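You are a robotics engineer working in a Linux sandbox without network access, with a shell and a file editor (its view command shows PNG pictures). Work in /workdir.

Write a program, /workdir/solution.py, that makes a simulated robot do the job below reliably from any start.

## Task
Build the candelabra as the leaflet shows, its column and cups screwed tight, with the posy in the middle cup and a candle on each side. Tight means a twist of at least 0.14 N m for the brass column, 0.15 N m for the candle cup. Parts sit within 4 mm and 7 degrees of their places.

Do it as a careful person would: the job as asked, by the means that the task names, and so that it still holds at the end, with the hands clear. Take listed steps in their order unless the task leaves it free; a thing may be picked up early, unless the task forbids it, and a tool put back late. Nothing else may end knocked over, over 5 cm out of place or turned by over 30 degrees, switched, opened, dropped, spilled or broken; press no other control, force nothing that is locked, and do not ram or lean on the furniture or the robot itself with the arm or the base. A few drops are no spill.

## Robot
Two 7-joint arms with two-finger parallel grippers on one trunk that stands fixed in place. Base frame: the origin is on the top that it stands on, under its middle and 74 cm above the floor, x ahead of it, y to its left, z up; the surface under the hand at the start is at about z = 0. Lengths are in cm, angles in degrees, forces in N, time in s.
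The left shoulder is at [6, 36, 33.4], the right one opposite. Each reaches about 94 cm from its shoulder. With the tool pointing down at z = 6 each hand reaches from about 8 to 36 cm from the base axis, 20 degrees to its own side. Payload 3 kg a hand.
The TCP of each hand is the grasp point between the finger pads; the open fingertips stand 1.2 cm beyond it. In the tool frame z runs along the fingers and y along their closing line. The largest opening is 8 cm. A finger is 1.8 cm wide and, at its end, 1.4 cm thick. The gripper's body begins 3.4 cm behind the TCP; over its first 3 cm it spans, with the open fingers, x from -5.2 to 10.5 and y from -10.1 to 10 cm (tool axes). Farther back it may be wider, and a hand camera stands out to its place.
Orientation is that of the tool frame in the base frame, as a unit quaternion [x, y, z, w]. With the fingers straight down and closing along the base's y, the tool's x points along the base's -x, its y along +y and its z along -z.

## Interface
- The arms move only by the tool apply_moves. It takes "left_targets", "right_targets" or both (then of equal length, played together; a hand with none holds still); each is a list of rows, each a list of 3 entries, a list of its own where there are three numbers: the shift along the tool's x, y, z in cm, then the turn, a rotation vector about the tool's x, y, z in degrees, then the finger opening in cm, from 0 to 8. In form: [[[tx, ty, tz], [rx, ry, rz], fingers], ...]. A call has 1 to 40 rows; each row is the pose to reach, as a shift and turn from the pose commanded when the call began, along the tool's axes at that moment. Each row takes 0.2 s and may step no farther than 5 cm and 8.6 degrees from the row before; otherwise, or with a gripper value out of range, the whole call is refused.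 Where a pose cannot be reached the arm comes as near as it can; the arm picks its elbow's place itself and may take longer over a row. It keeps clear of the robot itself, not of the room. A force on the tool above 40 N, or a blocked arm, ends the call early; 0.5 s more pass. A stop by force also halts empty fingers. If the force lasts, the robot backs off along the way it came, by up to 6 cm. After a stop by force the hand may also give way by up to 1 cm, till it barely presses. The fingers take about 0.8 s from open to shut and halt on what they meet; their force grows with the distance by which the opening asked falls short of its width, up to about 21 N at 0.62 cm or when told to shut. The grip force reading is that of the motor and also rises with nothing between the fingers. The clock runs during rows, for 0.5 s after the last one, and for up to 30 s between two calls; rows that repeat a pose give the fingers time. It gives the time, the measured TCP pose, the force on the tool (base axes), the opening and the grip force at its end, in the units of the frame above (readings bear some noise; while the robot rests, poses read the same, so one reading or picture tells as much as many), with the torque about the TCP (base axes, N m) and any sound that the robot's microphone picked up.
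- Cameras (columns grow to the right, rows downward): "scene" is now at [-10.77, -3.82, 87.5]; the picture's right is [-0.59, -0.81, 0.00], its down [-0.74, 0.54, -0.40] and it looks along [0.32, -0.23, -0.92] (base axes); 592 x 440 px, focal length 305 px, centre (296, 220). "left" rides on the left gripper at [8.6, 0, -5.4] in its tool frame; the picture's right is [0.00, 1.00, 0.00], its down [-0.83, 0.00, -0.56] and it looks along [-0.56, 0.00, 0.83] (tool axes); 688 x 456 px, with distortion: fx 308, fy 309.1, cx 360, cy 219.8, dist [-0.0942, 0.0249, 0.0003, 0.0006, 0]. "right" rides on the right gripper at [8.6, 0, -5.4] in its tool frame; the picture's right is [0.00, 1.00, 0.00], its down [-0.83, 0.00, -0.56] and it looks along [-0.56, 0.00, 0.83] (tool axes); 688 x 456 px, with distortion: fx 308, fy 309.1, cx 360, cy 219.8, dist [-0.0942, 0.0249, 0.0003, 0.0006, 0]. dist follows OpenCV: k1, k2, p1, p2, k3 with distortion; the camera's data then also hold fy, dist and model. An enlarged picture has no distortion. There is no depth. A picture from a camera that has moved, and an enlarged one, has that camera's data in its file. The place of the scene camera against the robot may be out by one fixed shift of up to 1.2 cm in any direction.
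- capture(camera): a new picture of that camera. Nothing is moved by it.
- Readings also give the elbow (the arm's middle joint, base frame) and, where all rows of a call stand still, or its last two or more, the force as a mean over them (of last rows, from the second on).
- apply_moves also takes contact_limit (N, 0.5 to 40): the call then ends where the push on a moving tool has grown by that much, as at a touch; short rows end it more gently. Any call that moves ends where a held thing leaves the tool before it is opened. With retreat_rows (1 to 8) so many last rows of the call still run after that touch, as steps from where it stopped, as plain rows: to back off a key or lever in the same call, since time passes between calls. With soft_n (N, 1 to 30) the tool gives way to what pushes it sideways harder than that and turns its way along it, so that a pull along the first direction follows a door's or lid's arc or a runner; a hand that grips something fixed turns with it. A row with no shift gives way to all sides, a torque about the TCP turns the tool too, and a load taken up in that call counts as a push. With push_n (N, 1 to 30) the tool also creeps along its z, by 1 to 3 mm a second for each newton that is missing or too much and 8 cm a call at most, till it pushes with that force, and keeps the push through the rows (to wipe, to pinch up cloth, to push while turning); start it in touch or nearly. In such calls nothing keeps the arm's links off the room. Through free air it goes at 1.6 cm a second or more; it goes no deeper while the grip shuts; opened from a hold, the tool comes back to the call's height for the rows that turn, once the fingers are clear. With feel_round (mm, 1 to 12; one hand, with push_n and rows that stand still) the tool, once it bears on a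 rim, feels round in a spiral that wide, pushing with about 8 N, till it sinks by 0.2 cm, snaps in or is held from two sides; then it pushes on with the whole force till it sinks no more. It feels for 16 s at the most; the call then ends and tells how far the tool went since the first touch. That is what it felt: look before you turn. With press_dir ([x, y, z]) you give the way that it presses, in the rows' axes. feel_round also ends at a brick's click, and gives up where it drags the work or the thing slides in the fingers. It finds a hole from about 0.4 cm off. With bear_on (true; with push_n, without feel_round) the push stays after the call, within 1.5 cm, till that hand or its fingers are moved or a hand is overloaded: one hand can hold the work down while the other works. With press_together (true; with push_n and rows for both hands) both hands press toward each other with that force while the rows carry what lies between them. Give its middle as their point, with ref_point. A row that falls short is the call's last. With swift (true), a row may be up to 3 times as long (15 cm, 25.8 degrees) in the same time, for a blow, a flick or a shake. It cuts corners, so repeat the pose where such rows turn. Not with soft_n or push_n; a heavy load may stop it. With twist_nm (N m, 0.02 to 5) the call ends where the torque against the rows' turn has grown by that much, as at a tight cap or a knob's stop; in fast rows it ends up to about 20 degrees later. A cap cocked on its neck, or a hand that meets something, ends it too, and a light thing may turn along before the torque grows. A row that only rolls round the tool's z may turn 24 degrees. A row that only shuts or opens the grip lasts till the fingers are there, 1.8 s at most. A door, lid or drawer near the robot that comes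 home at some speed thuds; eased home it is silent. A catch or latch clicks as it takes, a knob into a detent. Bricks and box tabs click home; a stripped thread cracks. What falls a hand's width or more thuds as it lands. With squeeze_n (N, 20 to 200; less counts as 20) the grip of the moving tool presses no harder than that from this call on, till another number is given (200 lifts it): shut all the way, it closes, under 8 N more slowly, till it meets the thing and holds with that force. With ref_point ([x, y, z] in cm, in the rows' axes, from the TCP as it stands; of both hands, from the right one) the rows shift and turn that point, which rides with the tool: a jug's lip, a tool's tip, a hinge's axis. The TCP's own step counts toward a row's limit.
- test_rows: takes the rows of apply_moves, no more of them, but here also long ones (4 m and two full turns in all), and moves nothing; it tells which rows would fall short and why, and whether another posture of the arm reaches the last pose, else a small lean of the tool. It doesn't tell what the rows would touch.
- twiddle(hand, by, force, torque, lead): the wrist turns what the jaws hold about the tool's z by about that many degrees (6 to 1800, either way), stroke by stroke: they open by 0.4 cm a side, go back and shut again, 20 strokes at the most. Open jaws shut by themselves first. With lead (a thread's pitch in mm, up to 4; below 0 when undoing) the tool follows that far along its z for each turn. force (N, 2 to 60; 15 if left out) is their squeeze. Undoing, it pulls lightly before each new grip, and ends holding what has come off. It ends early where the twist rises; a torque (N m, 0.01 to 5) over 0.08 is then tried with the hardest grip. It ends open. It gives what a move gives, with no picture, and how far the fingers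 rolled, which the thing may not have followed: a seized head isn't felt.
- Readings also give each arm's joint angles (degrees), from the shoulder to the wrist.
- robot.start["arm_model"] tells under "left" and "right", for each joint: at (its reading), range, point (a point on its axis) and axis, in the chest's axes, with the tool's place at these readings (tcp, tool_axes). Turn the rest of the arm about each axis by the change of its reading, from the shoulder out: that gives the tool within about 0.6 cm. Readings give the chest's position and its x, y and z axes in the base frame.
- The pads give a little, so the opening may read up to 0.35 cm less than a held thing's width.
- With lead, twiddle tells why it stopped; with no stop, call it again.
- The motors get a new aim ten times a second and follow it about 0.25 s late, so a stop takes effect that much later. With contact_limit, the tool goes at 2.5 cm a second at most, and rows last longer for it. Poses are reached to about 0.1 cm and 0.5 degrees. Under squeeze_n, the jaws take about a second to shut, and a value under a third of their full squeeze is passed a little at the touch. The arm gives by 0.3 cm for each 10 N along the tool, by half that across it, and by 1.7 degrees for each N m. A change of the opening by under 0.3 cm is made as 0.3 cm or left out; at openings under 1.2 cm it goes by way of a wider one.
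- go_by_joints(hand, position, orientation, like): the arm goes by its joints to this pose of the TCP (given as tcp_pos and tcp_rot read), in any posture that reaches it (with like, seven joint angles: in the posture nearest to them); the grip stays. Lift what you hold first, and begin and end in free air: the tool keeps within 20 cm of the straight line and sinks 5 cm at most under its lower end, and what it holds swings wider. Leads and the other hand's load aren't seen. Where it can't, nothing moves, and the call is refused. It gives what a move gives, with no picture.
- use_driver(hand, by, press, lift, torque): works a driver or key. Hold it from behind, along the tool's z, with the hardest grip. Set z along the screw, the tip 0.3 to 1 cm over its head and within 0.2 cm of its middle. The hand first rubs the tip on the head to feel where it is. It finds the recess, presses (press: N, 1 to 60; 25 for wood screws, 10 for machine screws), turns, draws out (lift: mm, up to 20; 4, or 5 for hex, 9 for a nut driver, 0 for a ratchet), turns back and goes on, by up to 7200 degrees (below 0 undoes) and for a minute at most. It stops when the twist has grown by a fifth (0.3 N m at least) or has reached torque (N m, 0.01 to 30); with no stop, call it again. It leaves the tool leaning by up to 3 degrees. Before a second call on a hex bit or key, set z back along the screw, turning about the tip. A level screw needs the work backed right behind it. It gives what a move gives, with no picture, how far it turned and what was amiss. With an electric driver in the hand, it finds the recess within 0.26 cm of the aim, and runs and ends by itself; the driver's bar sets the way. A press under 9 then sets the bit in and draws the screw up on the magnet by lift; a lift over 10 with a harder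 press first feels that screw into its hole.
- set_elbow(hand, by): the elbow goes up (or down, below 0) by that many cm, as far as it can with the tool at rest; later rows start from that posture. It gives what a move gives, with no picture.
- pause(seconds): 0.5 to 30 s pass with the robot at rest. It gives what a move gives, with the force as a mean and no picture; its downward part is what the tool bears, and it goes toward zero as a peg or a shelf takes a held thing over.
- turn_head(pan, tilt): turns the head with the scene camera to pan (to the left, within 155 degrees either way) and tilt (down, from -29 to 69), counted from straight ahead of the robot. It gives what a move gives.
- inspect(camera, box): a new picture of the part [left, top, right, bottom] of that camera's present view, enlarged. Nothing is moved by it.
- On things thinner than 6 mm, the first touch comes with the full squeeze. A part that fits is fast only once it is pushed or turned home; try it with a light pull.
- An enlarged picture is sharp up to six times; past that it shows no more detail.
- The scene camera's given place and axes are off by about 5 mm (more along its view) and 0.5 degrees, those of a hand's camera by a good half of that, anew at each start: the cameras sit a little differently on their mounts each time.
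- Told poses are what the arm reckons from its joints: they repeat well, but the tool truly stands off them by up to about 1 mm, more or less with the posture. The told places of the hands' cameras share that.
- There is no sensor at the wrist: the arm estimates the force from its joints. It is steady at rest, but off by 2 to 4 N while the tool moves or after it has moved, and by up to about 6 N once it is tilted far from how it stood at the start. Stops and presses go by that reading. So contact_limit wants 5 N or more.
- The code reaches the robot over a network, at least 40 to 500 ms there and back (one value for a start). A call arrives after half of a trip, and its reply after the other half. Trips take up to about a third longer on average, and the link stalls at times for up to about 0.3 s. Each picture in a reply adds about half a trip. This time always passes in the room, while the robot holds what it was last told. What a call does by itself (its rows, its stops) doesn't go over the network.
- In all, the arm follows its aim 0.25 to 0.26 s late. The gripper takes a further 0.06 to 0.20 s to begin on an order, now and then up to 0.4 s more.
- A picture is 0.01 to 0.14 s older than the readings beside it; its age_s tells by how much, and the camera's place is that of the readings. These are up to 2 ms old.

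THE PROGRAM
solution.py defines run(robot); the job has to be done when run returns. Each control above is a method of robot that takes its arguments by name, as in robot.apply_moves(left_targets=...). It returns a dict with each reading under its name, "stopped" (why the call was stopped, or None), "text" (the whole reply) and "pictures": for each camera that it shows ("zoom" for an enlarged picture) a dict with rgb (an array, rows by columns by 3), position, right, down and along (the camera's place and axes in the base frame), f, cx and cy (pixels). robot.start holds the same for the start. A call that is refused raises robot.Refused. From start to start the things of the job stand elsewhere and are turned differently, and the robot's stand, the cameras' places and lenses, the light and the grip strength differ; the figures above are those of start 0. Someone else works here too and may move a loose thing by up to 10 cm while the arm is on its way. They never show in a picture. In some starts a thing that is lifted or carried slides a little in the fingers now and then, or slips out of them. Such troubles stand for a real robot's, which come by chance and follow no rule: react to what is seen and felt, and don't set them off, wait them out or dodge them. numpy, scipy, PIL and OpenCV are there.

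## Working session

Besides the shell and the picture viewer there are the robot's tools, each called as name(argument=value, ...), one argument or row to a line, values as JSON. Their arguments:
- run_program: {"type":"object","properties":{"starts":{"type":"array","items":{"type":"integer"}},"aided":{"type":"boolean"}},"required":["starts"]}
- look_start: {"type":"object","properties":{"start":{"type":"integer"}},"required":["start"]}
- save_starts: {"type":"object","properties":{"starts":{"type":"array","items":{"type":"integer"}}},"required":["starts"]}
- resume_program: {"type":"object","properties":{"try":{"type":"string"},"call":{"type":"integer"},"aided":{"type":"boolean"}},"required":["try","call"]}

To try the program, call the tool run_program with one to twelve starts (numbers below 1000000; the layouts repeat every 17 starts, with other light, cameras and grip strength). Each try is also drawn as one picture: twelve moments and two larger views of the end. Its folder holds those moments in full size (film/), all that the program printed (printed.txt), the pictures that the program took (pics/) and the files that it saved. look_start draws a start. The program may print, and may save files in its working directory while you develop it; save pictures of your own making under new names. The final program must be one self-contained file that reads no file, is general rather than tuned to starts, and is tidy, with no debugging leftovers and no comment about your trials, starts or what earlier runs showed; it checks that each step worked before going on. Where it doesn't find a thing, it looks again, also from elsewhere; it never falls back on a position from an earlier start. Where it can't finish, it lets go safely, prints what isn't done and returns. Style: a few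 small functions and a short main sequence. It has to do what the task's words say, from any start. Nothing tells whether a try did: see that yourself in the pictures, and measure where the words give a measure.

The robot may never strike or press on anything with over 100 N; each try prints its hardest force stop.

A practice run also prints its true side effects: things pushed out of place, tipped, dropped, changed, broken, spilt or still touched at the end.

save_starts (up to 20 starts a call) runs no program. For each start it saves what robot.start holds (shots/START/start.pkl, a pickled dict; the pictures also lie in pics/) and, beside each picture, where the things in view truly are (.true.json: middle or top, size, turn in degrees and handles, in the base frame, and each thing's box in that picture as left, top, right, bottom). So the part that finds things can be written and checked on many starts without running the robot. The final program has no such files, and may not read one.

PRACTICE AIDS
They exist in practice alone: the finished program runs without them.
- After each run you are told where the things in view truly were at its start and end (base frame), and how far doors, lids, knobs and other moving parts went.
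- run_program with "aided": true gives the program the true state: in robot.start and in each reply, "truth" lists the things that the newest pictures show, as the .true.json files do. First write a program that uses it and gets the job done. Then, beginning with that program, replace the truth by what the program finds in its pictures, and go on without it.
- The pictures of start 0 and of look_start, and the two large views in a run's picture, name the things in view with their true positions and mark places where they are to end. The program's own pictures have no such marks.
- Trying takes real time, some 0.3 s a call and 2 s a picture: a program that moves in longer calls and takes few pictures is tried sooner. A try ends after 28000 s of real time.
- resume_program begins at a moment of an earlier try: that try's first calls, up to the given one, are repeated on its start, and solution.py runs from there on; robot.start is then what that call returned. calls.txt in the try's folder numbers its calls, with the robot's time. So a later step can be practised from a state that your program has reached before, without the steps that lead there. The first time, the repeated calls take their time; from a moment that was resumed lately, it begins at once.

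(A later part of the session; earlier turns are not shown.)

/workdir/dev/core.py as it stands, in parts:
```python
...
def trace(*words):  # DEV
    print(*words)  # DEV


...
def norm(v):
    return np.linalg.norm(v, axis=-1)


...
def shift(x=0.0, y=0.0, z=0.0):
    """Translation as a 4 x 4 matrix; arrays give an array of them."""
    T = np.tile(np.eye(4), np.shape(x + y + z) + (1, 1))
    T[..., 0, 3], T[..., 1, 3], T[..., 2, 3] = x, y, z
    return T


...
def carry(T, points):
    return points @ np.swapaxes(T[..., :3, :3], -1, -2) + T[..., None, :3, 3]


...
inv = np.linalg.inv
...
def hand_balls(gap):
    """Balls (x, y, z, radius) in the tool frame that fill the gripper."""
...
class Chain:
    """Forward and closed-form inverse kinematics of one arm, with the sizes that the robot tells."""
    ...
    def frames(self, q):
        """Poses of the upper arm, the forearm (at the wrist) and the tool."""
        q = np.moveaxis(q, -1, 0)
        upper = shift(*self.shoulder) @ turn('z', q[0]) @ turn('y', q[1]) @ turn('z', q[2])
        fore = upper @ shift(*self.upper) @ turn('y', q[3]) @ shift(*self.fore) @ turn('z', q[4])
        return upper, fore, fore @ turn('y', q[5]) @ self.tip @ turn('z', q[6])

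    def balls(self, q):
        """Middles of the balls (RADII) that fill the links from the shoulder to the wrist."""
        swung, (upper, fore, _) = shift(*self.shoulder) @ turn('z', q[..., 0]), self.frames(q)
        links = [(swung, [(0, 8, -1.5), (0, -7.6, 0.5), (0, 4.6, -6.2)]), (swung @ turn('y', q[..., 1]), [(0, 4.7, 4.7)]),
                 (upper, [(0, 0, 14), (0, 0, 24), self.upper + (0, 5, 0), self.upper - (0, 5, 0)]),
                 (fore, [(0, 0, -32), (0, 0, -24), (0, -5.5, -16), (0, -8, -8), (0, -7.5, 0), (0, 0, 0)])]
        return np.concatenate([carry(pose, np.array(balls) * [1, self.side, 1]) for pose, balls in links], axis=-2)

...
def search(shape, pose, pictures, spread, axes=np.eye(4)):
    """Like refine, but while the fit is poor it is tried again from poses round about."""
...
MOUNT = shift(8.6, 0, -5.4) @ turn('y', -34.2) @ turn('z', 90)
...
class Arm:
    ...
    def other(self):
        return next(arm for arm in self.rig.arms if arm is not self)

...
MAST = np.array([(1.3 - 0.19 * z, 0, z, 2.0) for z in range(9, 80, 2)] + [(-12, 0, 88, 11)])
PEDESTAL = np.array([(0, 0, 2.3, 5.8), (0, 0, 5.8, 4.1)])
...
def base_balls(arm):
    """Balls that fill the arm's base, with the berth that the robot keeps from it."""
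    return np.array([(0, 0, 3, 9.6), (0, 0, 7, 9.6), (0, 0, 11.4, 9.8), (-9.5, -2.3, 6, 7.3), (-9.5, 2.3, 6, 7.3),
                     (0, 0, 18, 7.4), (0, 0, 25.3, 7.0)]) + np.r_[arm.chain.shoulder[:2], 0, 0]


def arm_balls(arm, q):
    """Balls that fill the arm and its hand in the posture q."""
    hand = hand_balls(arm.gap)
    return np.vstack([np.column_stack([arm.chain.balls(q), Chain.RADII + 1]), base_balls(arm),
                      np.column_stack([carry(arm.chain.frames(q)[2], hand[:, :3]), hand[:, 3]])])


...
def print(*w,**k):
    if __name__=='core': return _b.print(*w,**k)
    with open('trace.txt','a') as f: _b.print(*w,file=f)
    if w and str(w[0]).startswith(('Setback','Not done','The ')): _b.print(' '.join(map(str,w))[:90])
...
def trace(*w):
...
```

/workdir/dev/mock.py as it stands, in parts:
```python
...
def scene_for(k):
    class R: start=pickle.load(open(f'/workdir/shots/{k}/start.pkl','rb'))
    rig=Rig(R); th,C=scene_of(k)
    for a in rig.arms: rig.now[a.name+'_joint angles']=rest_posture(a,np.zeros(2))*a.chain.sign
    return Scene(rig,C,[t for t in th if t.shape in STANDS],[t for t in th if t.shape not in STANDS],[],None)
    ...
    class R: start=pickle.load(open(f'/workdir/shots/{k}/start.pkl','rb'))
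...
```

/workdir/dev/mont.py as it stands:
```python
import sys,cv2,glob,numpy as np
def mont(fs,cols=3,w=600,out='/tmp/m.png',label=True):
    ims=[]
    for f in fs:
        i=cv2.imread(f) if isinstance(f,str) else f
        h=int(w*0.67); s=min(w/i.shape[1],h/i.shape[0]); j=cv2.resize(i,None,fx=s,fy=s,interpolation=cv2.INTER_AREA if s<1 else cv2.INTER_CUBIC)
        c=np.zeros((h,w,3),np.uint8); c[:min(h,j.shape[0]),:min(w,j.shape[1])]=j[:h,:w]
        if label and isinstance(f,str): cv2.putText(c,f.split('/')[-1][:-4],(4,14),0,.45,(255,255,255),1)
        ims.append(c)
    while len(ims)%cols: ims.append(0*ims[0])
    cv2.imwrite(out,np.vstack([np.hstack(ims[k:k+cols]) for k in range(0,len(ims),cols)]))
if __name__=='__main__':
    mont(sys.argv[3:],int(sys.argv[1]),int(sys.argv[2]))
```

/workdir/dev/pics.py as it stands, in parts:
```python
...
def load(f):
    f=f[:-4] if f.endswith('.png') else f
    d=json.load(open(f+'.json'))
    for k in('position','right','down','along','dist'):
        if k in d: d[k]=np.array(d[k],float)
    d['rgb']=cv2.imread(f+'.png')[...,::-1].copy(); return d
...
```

```bash
cd /workdir; dev/lg 037_start7 210 1392 | grep -v 'stroke' | cut -c1-170 | uniq | awk 'NR<4 || /Setback/' | head; dev/lg 037_start7 170 330 460 | grep -v stroke | head -14; echo; dev/lg 037_start13 200 | grep -B7 -A3 'Setback' | cut -c1-200
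```

```text
[ 1392] astray left [-2. 2. 2. 1. 0. 2. 1.] None
Setback: no clear way for the left arm
[ 1399] astray left [ 4. 31. -38. -4. 52. 19. -18.] None
Setback: no clear way for the left arm
Setback: no clear way for the left arm
Setback: no clear way for the left arm
Setback: no clear way for the left arm
[ 334] look column [ 37.05 -16.34 1.57] moved [-1.45 0.16 0.15] 3.4deg q 0.42 x 0.88 err [0.15 0.06 0.17]
[ 342] gap 2.57 2.6
[ 351] load column [ 38.5 -16.71 5.77] moved [ 0. -0.21 -0.03] 0.2deg q 0.96 x 2.57 err [-0.1 -0.01 -0.03]
[ 355] lowered 0.0 [-2.1 -1.4 4.1] row 7 (left hand): touch
[ 358] MOVE column [ 38.5 -16.5 3.5] left lean 0 z6.0 -> 0.0 cost 5.1 cpu 204
[ 368] look column [ 38.45 -16.53 3.51] moved [-0.05 -0.03 0.01] 0.0deg q 0.78 x 0.80 err [-0.15 0.07 0.01]
[ 374] gap 2.57 2.6
[ 378] load column [24.28 0.47 10. ] moved [-0.01 -0.04 0. ] 0.4deg q 0.92 x 2.57 err [-0.12 -0.03 0. ]
[ 384] support foot [24.13 0.55 1.7 ] moved [-0.17 0.04 -0. ] 0.1deg q 0.73 x 0.00 err [-0.17 0.05 -0. ]
[ 384] tip [-0. 0. 0.02] 0.77
[ 384] load column [24.28 0.54 10.01] moved [-0.01 0.02 0.01] 0.4deg q 0.94 x 2.57 err [-0.12 0.04 0.01]
[ 390] lowered 0.01 [-1. -0.6 0.1] row 10 (left hand): touch
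[ 393] sight foot [24.04 0.48 1.66] moved [-0.09 -0.08 -0.05] 0.0deg q 0.91 x 0.97 err [-0.06 0.18 -0.04]
[ 393] on stud [-0. -0.06 0.53] [-0.03 -0.1 0.48]

[ 1] left mount [ 0.01 0.22 0.34 0.03 -0.14 0.1 ] 0.92
[ 3] right mount [-0.07 0.22 -0.34 -0.04 0.02 0.03] 0.88
[ 61] survey 61.1 [('foot', 24.7, -2.2, 1.7, 0), ('branch', 41.5, 0.8, 1.3, 92), ('dish', 35.7, 32.4, 2.1, 0), ('dish', 28.7, 32.4, 2.1, 0), ('dish', 21.7, 32.4, 2.1, 0), ('column', 23.6, 13.6, 1.4, 9
[ 61] site [24.7 -2.2] 105 stays 2.59 7 12
[ 61] MOVE column [23.6 13.6 1.4] right lean -52 z5.9 -> ('station', array([16.3, 13.3, 6.5])) cost 12.2 cpu 129
[ 98] look column [22.77 12.44 1.4 ] moved [-0.86 -1.2 -0.02] 3.3deg q 0.02 x 0.00 err [-0.73 6.24 -0. ]
Setback: the column is not where it was seen
[ 158] survey 158.4 [('branch', 41.5, 0.9, 1.3, 92), ('dish', 35.6, 32.3, 2.1, 0), ('dish', 28.5, 32.3, 2.1, 0), ('dish', 21.6, 32.4, 2.2, 0), ('column', 23.3, 6.0, 1.4, 92), ('cup', 7.5, 22.3, 1.7, 0
[ 158] MOVE column [23.3 6. 1.4] right lean 90 z2.8 -> ('station', array([24.3, 12. , 2.1])) cost -0.4 cpu 159
[ 190] look column [23.47 6.12 1.43] moved [0.12 0.13 0. ] 175.9deg q 0.93 x 0.89 err [-0.03 -0.08 0.03]
--
[ 594] astray left [-22. -0. 21. -0. 1. 0. -1.] None
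[ 595] astray left [-22. -0. 20. -0. 1. 0. -1.] None
[ 597] astray left [-36. -1. 33. 0. 2. -0. -1.] None
[ 599] astray left [-34. -0. 32. -0. 1. 0. -1.] None
[ 601] astray left [-36. -1. 33. 0. 2. -0. -1.] None
[ 603] astray left [-35. -0. 34. -0. 1. 0. -0.] None
[ 605] astray left [-36. -1. 32. 0. 3. -0. -1.] None
Setback: no clear way for the left arm
[ 658] there dish 0.0 0.95
[ 658] there dish -8.8 0.91
[ 658] survey 658.0 [('dish', 21.6, 32.4, 2.1, 0), ('cup', 7.2, 22.4, 1.7, 0), ('cup', 39.7, 21.8, 1.7, 0), ('cup', 34.8, 16.6, 1.7, 0), ('candle', 37.3, -19.2, 6.8, 0), ('candle', 30.6, -20.2, 6.8, 0
```

```bash
cd /workdir; dev/lg 037_start3 200 | grep -B5 -A1 'Setback' | cut -c1-200; echo; dev/lg 037_start16 200 | grep -B6 -A2 'Setback' | cut -c1-200; echo; grep -c astray runs/037*/trace.txt | tr '\n' ' '; grep -c refused runs/037*/trace.txt | tr '\n' ' '; grep -h 'heard' runs/037*/trace.txt | sort | uniq -c
```

```text
[ 1066] stroke 19.4 twist 0.4 F [0.6 2.7 2.3] [21.97 -7.58 13.76] 0.1
[ 1072] astray right [ 16. 9. -6. 1. -15. -6. 12.] None
[ 1082] MOVE posy [ 3.5 -19.6 1.9] right lean -57 z4.0 -> ('station', array([24.6, 7.5, 2.6])) cost 15.4 cpu 356
[ 1118] look posy [ 3.7 -19.56 1.94] moved [ 0.16 0.08 -0.01] 0.4deg q 0.98 x 1.00 err [-0. 0.14 0.04]
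[ 1121] gap 3.88 2.1
Setback: the posy could not be gripped
[ 1187] survey 1187.2 [('candle', 32.5, -29.7, 6.8, 0), ('candle', 38.4, -26.4, 6.8, 0), ('posy', 3.9, -19.8, 1.9, 78)]
[ 1187] MOVE posy [ 3.9 -19.8 1.9] right lean -56 z3.3 -> ('station', array([22.4, 7.5, 2.7])) cost 15.5 cpu 395
[ 1222] look posy [ 3.64 -19.57 1.93] moved [-0.22 0.18 -0.01] 0.4deg q 1.00 x 1.00 err [-0.06 0.03 0.03]
[ 1226] gap 5.15 2.1
Setback: the posy could not be gripped
[ 1291] survey 1290.6 [('candle', 38.4, -26.6, 6.8, 0), ('candle', 32.4, -29.9, 6.8, 0), ('posy', 3.4, -19.5, 1.9, 78)]

[ 1215] stroke 19.7 twist 0.08 F [-1.2 -0.1 3.8] [15.06 1.08 13.82] 0.5
[ 1221] stroke 19.9 twist 0.17 F [ 0.2 -1.4 4.2] [14.94 1.16 13.81] 0.7
[ 1234] MOVE posy [ 8.7 -12.8 2. ] left lean 54 z3.8 -> ('station', array([ 30.5, -33.5, 2.7])) cost 19.7 cpu 274
[ 1258] refused left [-60. -47. -3. 131. -52. 93. -33.] [-88. -77. 5. 125. -57. 93. -39.] [-92. -1. -1. 36. 0. 139. -45.] go_by_joints was refused: it found no way there; nothing moved
[ 1272] astray left [16. 2. 2. -1. -9. 12. 5.] None
[ 1283] look posy [ 8.29 -11.7 1.78] moved [-0.37 1.13 -0.17] 7.9deg q 0.60 x 0.00 err [-0.51 0.7 -0.12]
Setback: the posy is not where it was seen
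[ 1354] survey 1353.9 [('candle', 38.6, -17.9, 6.8, 0), ('candle', 31.8, -17.6, 6.8, 0), ('posy', 8.7, -12.6, 2.0, 78)]
[ 1354] MOVE posy [ 8.7 -12.6 2. ] left lean -53 z3.8 -> ('station', array([ 30.3, -33. , 2.7])) cost 21.1 cpu 318

runs/037_start0/trace.txt:15 runs/037_start1/trace.txt:1 runs/037_start13/trace.txt:16 runs/037_start14/trace.txt:0 runs/037_start16/trace.txt:15 runs/037_start2/trace.txt:15 runs/037_start3/trace.txt:9 runs/037_start4/trace.txt:15 runs/037_start7/trace.txt:41 runs/037_start9/trace.txt:8 runs/037_start0/trace.txt:0 runs/037_start1/trace.txt:0 runs/037_start13/trace.txt:0 runs/037_start14/trace.txt:0 runs/037_start16/trace.txt:4 runs/037_start2/trace.txt:1 runs/037_start3/trace.txt:0 runs/037_start4/trace.txt:3 runs/037_start7/trace.txt:5 runs/037_start9/trace.txt:0       2       >> go_by_joints heard: thud
```

```bash
cd /workdir; ls runs/037_start3 | grep -v '^f[0-9]\|^state\|^survey' ; grep -n ' 111[6-9]\| 112[0-3]\| 122[1-8]' runs/037_start3/calls.txt | cut -c1-260 | head -20; grep -h there runs/037*/trace.txt | awk '{print $(NF-2),$NF}' | sort | awk '{a[$1]=a[$1]" "$2} END{for(k in a)print k,a[k]}'
```

```text
calls.txt
film
film.png
pics
printed.txt
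solution.py
trace.txt
731:731 1116.7 s go_by_joints
732:732 1117.5 s apply_moves
733:733 1117.7 s inspect
734:734 1118.8 s apply_moves
735:735 1120.8 s apply_moves
736:736 1121.6 s apply_moves
737:737 1122.5 s apply_moves
738:738 1123.3 s apply_moves
779:779 1221.5 s go_by_joints
780:780 1222.5 s apply_moves
781:781 1222.6 s inspect
782:782 1223.8 s apply_moves
783:783 1226.0 s apply_moves
784:784 1226.8 s apply_moves
785:785 1227.6 s apply_moves
786:786 1228.4 s apply_moves
there;  moved moved moved moved moved moved moved moved moved moved moved moved moved
dish  0.91 0.95
posy  0.44 0.58 0.82 0.88 1.0 1.0 1.0
candle  0.71 0.76 0.78 0.78 0.79 0.79 0.79 0.8 0.8 0.8 0.81 0.81 0.81 0.81 0.81 0.82 0.82 0.83 0.83 0.84 0.84 0.86
```

```bash
cd /workdir; dev/lg 037_start3 200 1290 1400 | head; ls runs/037_start3/f1[1-3]*posy*; python3 dev/mont.py 3 560 runs/037_start3/f111*_look_posy.jpg runs/037_start3/f122*_look_posy.jpg $(ls runs/037_start3/f13*_look_posy.jpg | head -1) runs/037_start4/f1408_look_posy.jpg runs/037_start4/f1595_sight_candle.jpg runs/037_start16/f128*_look_posy.jpg
```

```text
[ 1291] survey 1290.6 [('candle', 38.4, -26.6, 6.8, 0), ('candle', 32.4, -29.9, 6.8, 0), ('posy', 3.4, -19.5, 1.9, 78)]
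[ 1291] MOVE posy [ 3.4 -19.5 1.9] right lean 73 z4.1 -> ('station', array([24.5, 7.5, 2.7])) cost 16.7 cpu 421
[ 1317] look posy [ 3.42 -19.54 1.94] moved [ 0.06 -0.04 -0. ] 0.8deg q 1.00 x 1.00 err [-0.08 0.06 0.04]
[ 1322] gap 1.95 2.1
[ 1344] load posy [25.91 7.44 3.72] moved [ 0.91 -0.06 -0.52] 7.9deg q 0.21 x 1.95 err [ 0.91 -0.16 -0.28]
[ 1347] lowered 0.54 [ 0.2 -2. 2. ] row 3 (right hand): touch
[ 1348] lowered 0.54 [ 0.3 -2.1 1.9] row 3 (right hand): touch
[ 1351] MOVE posy [25. 7.5 1.9] left lean -62 z3.9 -> 0.0 cost 7.8 cpu 433
[ 1373] look posy [24.49 6.71 2. ] moved [-0.51 -0.79 0.06] 9.0deg q 0.62 x 1.00 err [-0.41 0.01 0.1 ]
[ 1379] gap 2.0 2.1
runs/037_start3/f1117_look_posy.jpg
runs/037_start3/f1222_look_posy.jpg
runs/037_start3/f1316_look_posy.jpg
runs/037_start3/f1343_load_posy.jpg
runs/037_start3/f1372_look_posy.jpg
runs/037_start3/f1390_load_posy.jpg
runs/037_start3/f1391_load_posy.jpg[ WARN:0@0.037] global loadsave.cpp:275 findDecoder imread_('runs/037_start4/f1408_look_posy.jpg'): can't open/read file: check file path/integrity
Traceback (most recent call last):
  File "/workdir/dev/mont.py", line 13, in <module>
    mont(sys.argv[3:],int(sys.argv[1]),int(sys.argv[2]))
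    ~~~~^^^^^^^^^^^^^^^^^^^^^^^^^^^^^^^^^^^^^^^^^^^^^^^^
  File "/workdir/dev/mont.py", line 6, in mont
    h=int(w*0.67); s=min(w/i.shape[1],h/i.shape[0]); j=cv2.resize(i,None,fx=s,fy=s,interpolation=cv2.INTER_AREA if s<1 else cv2.INTER_CUBIC)
                           ^^^^^^^
AttributeError: 'NoneType' object has no attribute 'shape'
```

```bash
cd /workdir; python3 dev/mont.py 3 520 runs/037_start3/f1117_look_posy.jpg runs/037_start3/f1222_look_posy.jpg runs/037_start3/f1343_load_posy.jpg runs/037_start4/f140*_look_posy.jpg runs/037_start4/f159[45]_sight_candle.jpg runs/037_start16/f128*_look_posy.jpg
```

```text
(no output)
```

View /tmp/m.png

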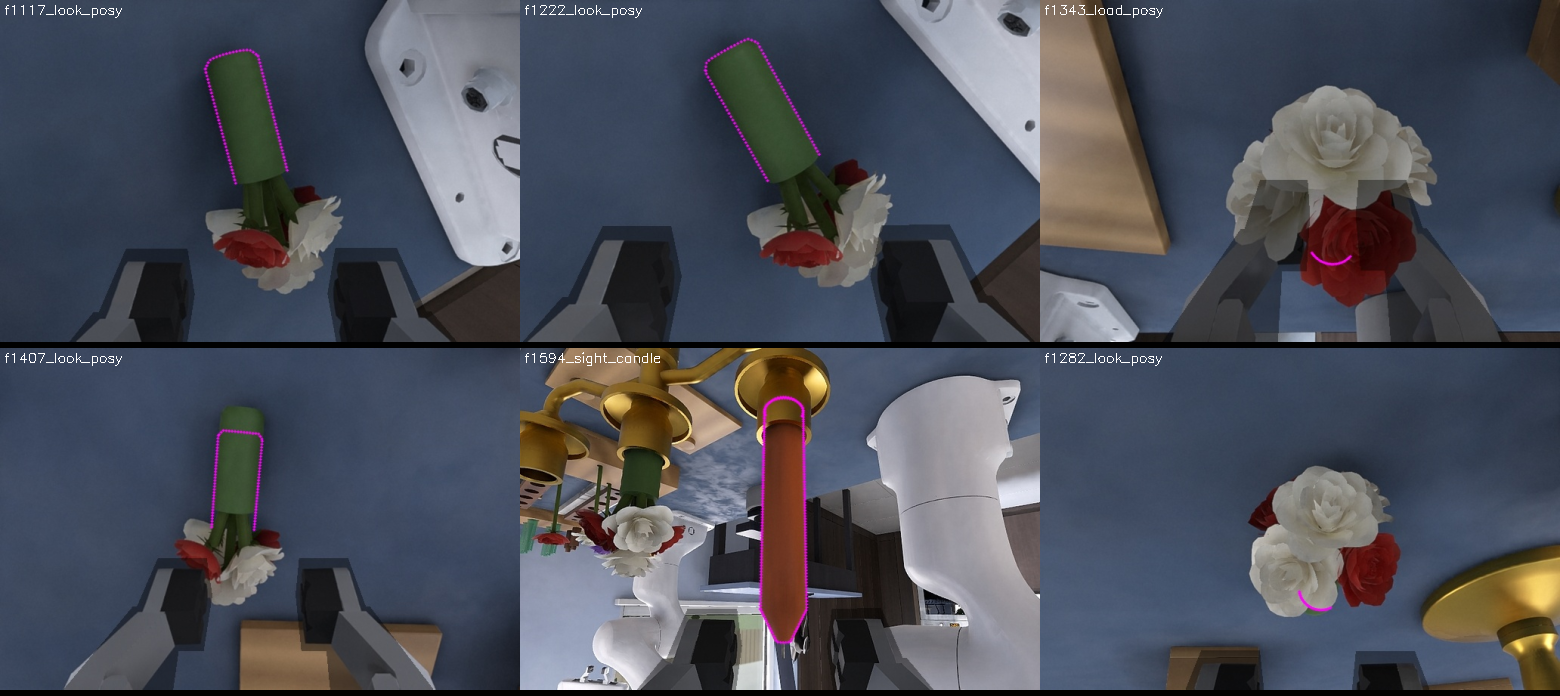

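```bash
cd /workdir; cat > dev/tw.py <<'E'
import sys,re,glob
for d in sorted(glob.glob('/workdir/runs/%s*'%sys.argv[1])):
    cur=None;out=[]
    for l in open(d+'/trace.txt'):
        m=re.search(r'MOVE (\w+)',l)
        if m: cur=[m.group(1),[],[]]; out.append(cur)
        m=re.search(r'stroke (\S+) twist (\S+)',l)
        if m: cur[1].append(float(m.group(1))); cur[2].append(float(m.group(2)))
    for n,a,t in out:
        if a: print(d.split('_')[-1],n[:3],len(a),'%.0f'%sum(a),' '.join(('L' if x>25 else '')+'%d'%round(100*y) for x,y in list(zip(a,t))[-11:]))
E
python3 dev/tw.py 037
```

```text
start0 col 17 1374 L3 L0 L3 L-1 L-1 L2 L4 L0 L12 31 34
start0 cup 17 1389 L-1 L-1 L8 L3 L-5 L-2 L1 L1 L7 24 33
start0 cup 18 1409 L-1 L3 L-1 L-3 L1 L0 L-2 L3 -1 25 30
start0 cup 16 1369 L-3 L-1 L-2 L-1 L-1 L-1 L-3 L-2 L0 L9 50
start13 col 17 1372 L0 L2 L7 L2 L1 L3 L3 L4 L13 34 35
start13 cup 17 1388 L13 L-3 L4 L3 L2 L-1 L3 L0 L3 31 32
start13 cup 18 1409 L-2 L2 L-2 L-3 L-3 L1 L-3 L9 24 25 19
start13 cup 17 1389 L-3 L1 L0 L3 L-4 L3 L-2 L-4 L4 19 46
start16 col 19 1414 L7 L11 L-13 L8 L0 L-8 L11 12 17 20 21
start16 cup 17 1389 L-3 L1 L0 L2 L6 L-4 L-3 L13 L2 11 52
start16 cup 17 1389 L4 L6 L-4 L-1 L-6 L-2 L2 L1 L2 25 31
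start16 cup 25 1549 L6 34 -2 17 3 14 7 2 17 8 17
start2 col 18 1392 L2 L4 L7 L-7 L-3 L-7 L-3 L3 12 35 30
start2 cup 17 1389 L5 L0 L-3 L0 L12 L-2 L-16 L-1 L7 33 60
start2 cup 18 1409 L-4 L-3 L0 L-1 L-1 L-1 L0 L0 17 27 38
start2 cup 18 1409 L0 L-1 L-2 L-14 L-8 L1 L-1 L1 10 12 55
start3 col 18 1393 L-3 L-2 L0 L-2 L-1 L2 L-2 L3 17 27 33
start3 cup 17 1389 L4 L0 L-2 L-2 L-2 L0 L2 L-2 L7 38 47
start3 cup 18 1408 L-1 L-2 L-4 L-1 L-1 L-2 L-3 L3 13 19 36
start3 cup 17 1389 L-3 L-8 L-2 L-3 L-2 L-3 L1 L1 L9 31 40
start4 col 19 1411 L-3 L-5 L-11 L-10 L0 L-3 L21 11 6 16 23
start4 cup 20 1449 L0 L-1 L-1 L-2 L-2 L5 6 28 10 21 14
start4 cup 29 1626 6 -11 -1 -11 -7 7 26 21 4 14 16
start4 cup 18 1409 L0 L-3 L-3 L2 L-4 L-2 L-2 L13 14 23 29
start7 col 17 1374 L5 L5 L-6 L-5 L5 L-3 L1 L-4 L15 38 33
start7 cup 17 1389 L7 L-1 L3 L-2 L1 L0 L0 L2 L4 33 46
start7 cup 17 1389 L2 L0 L0 L-1 L0 L6 L4 L9 L8 41 22
start7 cup 17 1390 L4 L1 L2 L2 L-1 L3 L6 L-7 L6 25 41
start9 col 17 1373 L-4 L1 L1 L-2 L-2 L6 L5 L3 L14 31 37
start9 cup 17 1385 L-3 L-1 L7 L5 L-6 L-2 L2 L2 L21 25 38
start9 cup 17 1389 L-3 L-1 L-4 L-2 L4 L-2 L-1 L2 L10 36 38
start9 cup 18 1409 L-1 L-2 L2 L1 L0 L1 L0 L9 4 27 37
```

```bash
cd /workdir; ls runs/037_start4/pics | sed -n '100,106p'
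```

```text
1125_left.png
1129_left.json
1129_left.png
1132_left.json
1132_left.png
1134_left.json
1134_left.png
```

```bash
cd /workdir; dev/lg 037_start16 150 1030 1234 gap,tip,load,support | cut -c1-130 | awk 'NR<5 || NR>17'; echo; dev/lg 037_start4 150 0 1100 | grep -A34 'MOVE cup' | tail -42 | grep -v 'tip\|load' | cut -c1-120 | tail -22
```

```text
[ 1044] sight cup [20.4 8.05 15.51] moved [ 0.1 -0.06 -0.04] 0.5deg q 0.94 x 0.93 err [0.1 0.05 0.01]
[ 1069] lowered 0.09 [-0.9 0.1 -1.2] row 10 (right hand): touch
[ 1072] sight dish [14.86 0.98 14.06] moved [ 0.02 -0.1 0.02] 0.8deg q 0.89 x 0.88 err [-0.04 -0.02 -0.04]
[ 1072] on stud [ 0.01 -0.06 0.4 ] [-0.02 -0.06 0.43]
[ 1153] stroke 90.2 twist 0.04 F [-0.1 0.7 1. ] [15.01 1.04 13.86] 0.4
[ 1159] stroke 90.4 twist 0.0 F [0.6 0.3 0.8] [14.86 1.1 13.84] 0.6
[ 1165] stroke 87.7 twist 0.06 F [1.8 0.8 0.2] [14.93 1.07 13.84] 0.6
[ 1171] stroke 19.4 twist 0.34 F [ 0.5 1.3 -0.9] [14.95 1.03 13.82] 0.6
[ 1176] stroke 19.9 twist -0.02 F [-1.1 -5.6 5.4] [14.9 1.17 13.81] 0.5
[ 1182] stroke 19.9 twist 0.17 F [-1.8 -0.7 3.3] [15.05 1.06 13.84] 0.6
[ 1187] stroke 20.1 twist 0.03 F [-1.4 -0.9 1.8] [15.05 1.17 13.87] 0.4
[ 1193] stroke 20.1 twist 0.14 F [-0.2 -1.2 2.1] [15.07 1.15 13.81] 0.6
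[ 1198] stroke 19.9 twist 0.07 F [-1.3 1.9 2.4] [15.06 1.11 13.83] 0.4
[ 1204] stroke 19.9 twist 0.02 F [-0.2 -1.5 2.5] [15.02 1.09 13.85] 0.7
[ 1209] stroke 20.2 twist 0.17 F [-0.6 -4.1 3.6] [14.94 1.2 13.8 ] 0.6
[ 1215] stroke 19.7 twist 0.08 F [-1.2 -0.1 3.8] [15.06 1.08 13.82] 0.5
[ 1221] stroke 19.9 twist 0.17 F [ 0.2 -1.4 4.2] [14.94 1.16 13.81] 0.7
[ 1234] MOVE posy [ 8.7 -12.8 2. ] left lean 54 z3.8 -> ('station', array([ 30.5, -33.5, 2.7])) cost 19.7 cpu 274

[ 942] stroke 90.2 twist -0.02 F [0.2 0.4 0.1] [ 41.19 -17.02 13.99] 0.4
[ 948] stroke 89.8 twist 0.02 F [ 0.3 -0.1 0.4] [ 41.23 -17.01 13.98] 0.4
[ 954] stroke 89.8 twist -0.08 F [0.2 2.3 1.4] [ 41.23 -17.03 13.93] 0.3
[ 959] stroke 90.2 twist 0.03 F [0.4 0.8 0.9] [ 41.25 -17.04 13.87] 0.4
[ 965] stroke 89.9 twist 0.05 F [ 0.6 0.1 -0.1] [ 41.28 -17.03 13.8 ] 0.4
[ 971] stroke 19.2 twist 0.28 F [ 5.2 0.6 -0.3] [ 41.33 -16.98 13.85] 0.3
[ 976] stroke 19.8 twist 0.01 F [0.1 1.3 1.5] [ 41.44 -17.07 13.79] 0.1
[ 981] stroke 19.8 twist 0.07 F [ 0.7 -0.4 0.1] [ 41.47 -17.07 13.84] 0.3
[ 986] stroke 19.8 twist 0.06 F [0.1 1.9 0.9] [ 41.47 -17.08 13.78] 0.2
[ 992] stroke 19.8 twist -0.11 F [ 1.1 -0.6 0. ] [ 41.53 -17.11 13.85] 0.2
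[ 997] stroke 19.8 twist -0.01 F [1.7 1. 3.9] [ 41.55 -17.1 13.8 ] 0.4
[ 1003] stroke 19.7 twist -0.11 F [2.1 0.7 0.1] [ 41.59 -17.05 13.83] 0.3
[ 1008] stroke 19.7 twist -0.07 F [ 2. -2. 0.8] [ 41.62 -17.1 13.82] 0.1
[ 1013] stroke 20.0 twist 0.07 F [1.9 2.4 3.4] [ 41.64 -17.11 13.79] 0.3
--
[ 1043] MOVE cup [ 5.5 -22.9 1.7] right lean 52 z2.3 -> ('station', array([ 13.4, -13.3, 2.9])) cost 17.4 cpu 305
[ 1063] look cup [ 5.6 -22.78 1.72] moved [0.1 0.09 0.03] 0.0deg q 0.98 x 0.79 err [0.1 0.02 0.02]
[ 1068] gap 2.82 2.9
[ 1076] lowered 0.06 [ 1. 4.3 -2. ] row 8 (right hand): touch
[ 1079] MOVE cup [ 13. -13.5 1.7] left lean 0 z2.5 -> 0.0 cost 8.5 cpu 311
[ 1099] astray right [-18. 0. 18. 0. 0. 0. 0.] None
[ 1100] astray right [-18. 0. 18. -0. -0. 0. 0.] None
```

```bash
cd /workdir; cat > dev/near.py <<'E'
from mock import *
import core,re
sc=scene_for(7)
def nearest(name,q,qo,gap=4.0,top=3):
    a=sc.rig.arms[name=='right']; sc.rig.now[a.other.name+'_finger_gap']=8.
    T=a.chain.frames(q)[2]; H=hand_balls(gap)
    M=np.vstack([a.chain.balls(q),carry(T,H[:,:3])]); R=np.r_[Chain.RADII,H[:,3]]; nm=['L%d'%i for i in range(14)]+['H%d'%i for i in range(len(H))]
    out=[]
    for tag,B,sel in (('mast',MAST,slice(0,None)),('ped',PEDESTAL,slice(0,None)),('oth',arm_balls(a.other,qo),slice(0,None)),('base',base_balls(a),slice(9,None)),('sh',np.column_stack([M[:4],R[:4]]),slice(9,None))):
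        d=norm(M[sel,None]-B[None,:,:3])-R[sel,None]-B[:,3]; i,j=np.unravel_index(d.argmin(),d.shape)
        out.append((d[i,j],'%s-%s%d %.1f at %s'%(nm[sel][i],tag,j,d[i,j],M[sel][i].round())))
    return '; '.join(x[1] for x in sorted(out)[:top])
if __name__=='__main__':
  seen=set()
  for f in sorted(glob.glob('/workdir/runs/%s*/trace.txt'%sys.argv[1])):
    L=open(f).read().split('\n')
    for k,l in enumerate(L):
        m=re.search(r'refused (\w+) \[(.*?)\] \[(.*?)\] \[(.*?)\]',l)
        if m and m.group(3) not in seen:
            seen.add(m.group(3)); q0,q,qo=[np.array(x.split(),float) for x in m.groups()[1:]]
            print(f.split('/')[3],l[:7],m.group(1),q0,q,'\n     from:',nearest(m.group(1),q0,qo,top=2),'\n     to:',nearest(m.group(1),q,qo,top=2),'\n    ',L[k+1][:170] if '>>' in L[k+1] else '')
E
./py dev/near.py 037
```

```text
037_start16 [  183] left [-115.   -1.   53.  159.  149.   -8.   51.] [-101.   14.   40.  136.  105.    6.   31.] 
     from: H43-sh0 6.0 at [12. 15. 35.]; H28-mast3 7.0 at [ 5.  9. 16.] 
     to: H33-oth1 11.0 at [ 21. -15.  24.]; H43-mast11 14.1 at [16. -2. 35.] 
     
037_start16 [  684] left [ 28. -18. -73. 144. -10.  72. -37.] [ 38.   9. -92. 136.   7.  70. -25.] 
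     from: H35-sh1 16.3 at [25. 10. 28.]; L7-mast26 16.3 at [-0. 22. 63.] 
     to: L12-oth5 16.7 at [25.  0. 44.]; H35-sh1 18.7 at [25.  7. 31.] 
     
037_start16 [  689] left [ 25.  -1. -78. 136.  -2.  70. -18.] [  33.   33. -119.  144.   34.   59.   -4.] 
     from: L12-oth5 15.7 at [25. -1. 43.]; H35-sh1 18.7 at [25.  7. 31.] 
     to: H43-oth5 2.7 at [11. -7. 52.]; H20-mast11 4.3 at [ 3. -4. 33.] 
     
037_start16 [ 1258] left [-60. -47.  -3. 131. -52.  93. -33.] [-88. -77.   5. 125. -57.  93. -39.] 
     from: H15-mast25 10.1 at [ 2.  0. 62.]; L9-sh3 22.7 at [ 3. 39. 71.] 
     to: H37-mast36 15.9 at [-2. 26. 82.]; L9-sh3 23.6 at [ 7. 60. 64.] 
     
037_start2 [  162] right [ -68.   10.   84.  143.   -1.   72. -154.] [ -83.    6.  108.  139.  -41.   86. -208.] 
     from: L10-sh1 17.0 at [ 33. -26.  52.]; H17-base2 21.4 at [ 36. -28.  17.] 
     to: L10-sh1 15.7 at [ 28. -23.  52.]; H20-base6 22.9 at [ 36. -26.  27.] 
     
037_start4 [  607] right [-51.   8.  98. 150. -13.  56. -76.] [-29. -17.  75. 148.  11.  61. -95.] 
     from: L10-sh1 13.5 at [ 21. -15.  50.]; H28-base2 18.9 at [ 25. -14.  23.] 
     to: H28-sh1 15.0 at [ 27. -15.  26.]; L7-mast26 16.6 at [  0. -22.  63.] 
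     
037_start4 [  610] right [-62.  16. 106. 147. -22.  64. -68.] [-48. -15.  78. 143.   7.  71. -50.] 
     from: L10-sh1 14.2 at [ 23. -19.  52.]; H28-base6 20.6 at [ 27. -15.  26.] 
     to: H35-sh1 17.4 at [ 37. -26.  29.]; L7-mast26 18.7 at [  5. -22.  63.] 
     
037_start4 [  617] right [-80.  26. 114. 138. -24.  88. -20.] [-58.  -8.  88. 143.  10.  75. -27.] 
     from: H35-sh1 16.3 at [ 37. -25.  36.]; H28-base6 24.5 at [ 32. -15.  33.] 
     to: H35-sh1 13.8 at [ 32. -23.  28.]; H35-base6 20.4 at [ 32. -23.  28.] 
     
037_start7 [ 1384] left [  28.  -42. -133.  110.   14.   75.   47.] [  32.  -49. -138.  108.   11.   69.   45.] 
     from: L9-mast20 2.4 at [-17.   3.  48.]; H28-oth16 2.8 at [ -1. -24.  18.] 
     to: H28-oth18 0.9 at [ -1. -25.  11.]; L9-mast18 3.8 at [-18.   2.  43.] 
           >> apply_moves left hand out of reach, approached as far as the arm can: row 3 (row 3: the arm would meet the robot's body; short by 2.5 cm and 0.0 degrees)
```

```bash
cd /workdir; cat > /tmp/n14.py <<'E'
from near import *
calls=[l.split() for l in open('/workdir/runs/037_start14/calls.txt') if l[0].isdigit()]
def tool(run,n):
    f=glob.glob(f'/workdir/runs/{run}/pics/{n:03d}_*.json')[0]; j=json.load(open(f)); C=np.eye(4); C[:3,:3]=np.array([j['right'],j['down'],j['along']]).T; C[:3,3]=j['position']; return C@inv(MOUNT)
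def show(T,gap):
    H=hand_balls(gap); M=carry(T,H[:,:3]); B=np.vstack([base_balls(sc.rig.arms[0]),base_balls(sc.rig.arms[1]),PEDESTAL,MAST]); d=norm(M[:,None]-B[None,:,:3])-H[:,3:]-B[:,3]
    print(T[:3,3].round(1),T[:3,2].round(2),end=' ')
    for k in np.argsort(d.min(1))[:3]: print('H%d-%d %.1f %s;'%(k,d[k].argmin(),d[k].min(),M[k].round(1)),end=' ')
    print()
for t,s in ((326,.3),(448,.7),(592,.4),(751,.5),(866,.7)):
    n=int(min((c for c in calls if c[3]=='inspect'),key=lambda c:abs(float(c[1])-t))[0]); T=tool('037_start14',n); show(T@shift(z=6-s),4.5)
a=sc.rig.arms[0]; show(a.chain.frames(np.array([30,-47,-136,109,12,71,47.]))[2],8)
print(nearest('left',np.array([30,-47,-136,109,12,71,47.]),np.array([-93,1,18,33,-1,141,-45.]),8,5))
E
./py /tmp/n14.py; ls dev
```

```text
__pycache__
ba.py
base.py
core.py
dry.py
dtest.py
ex.py
fit0.py
he_left_0.npy
he_right_0.npy
hooks.py
kin.py
lg
log
mk.sh
mock.py
mont.py
near.py
pics.py
probe.pkl
prof.py
res
scene0.pkl
scene1.pkl
scene10.pkl
scene11.pkl
scene12.pkl
scene13.pkl
scene14.pkl
scene15.pkl
scene16.pkl
scene2.pkl
scene3.pkl
scene4.pkl
scene5.pkl
scene6.pkl
scene7.pkl
scene8.pkl
scene9.pkl
src_035
src_037
sub.py
sv.py
sv7b.pkl
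svs.py
tw.py
two
w1.py
why.pyTraceback (most recent call last):
  File "/tmp/n14.py", line 11, in <module>
    n=int(min((c for c in calls if c[3]=='inspect'),key=lambda c:abs(float(c[1])-t))[0]); T=tool('037_start14',n); show(T@shift(z=6-s),4.5)
                                                                                            ~~~~^^^^^^^^^^^^^^^^^
  File "/tmp/n14.py", line 4, in tool
    f=glob.glob(f'/workdir/runs/{run}/pics/{n:03d}_*.json')[0]; j=json.load(open(f)); C=np.eye(4); C[:3,:3]=np.array([j['right'],j['down'],j['along']]).T; C[:3,3]=j['position']; return C@inv(MOUNT)
      ~~~~~~~~~~~~~~~~~~~~~~~~~~~~~~~~~~~~~~~~~~~~~~~~~~~~~^^^
IndexError: list index out of range
```

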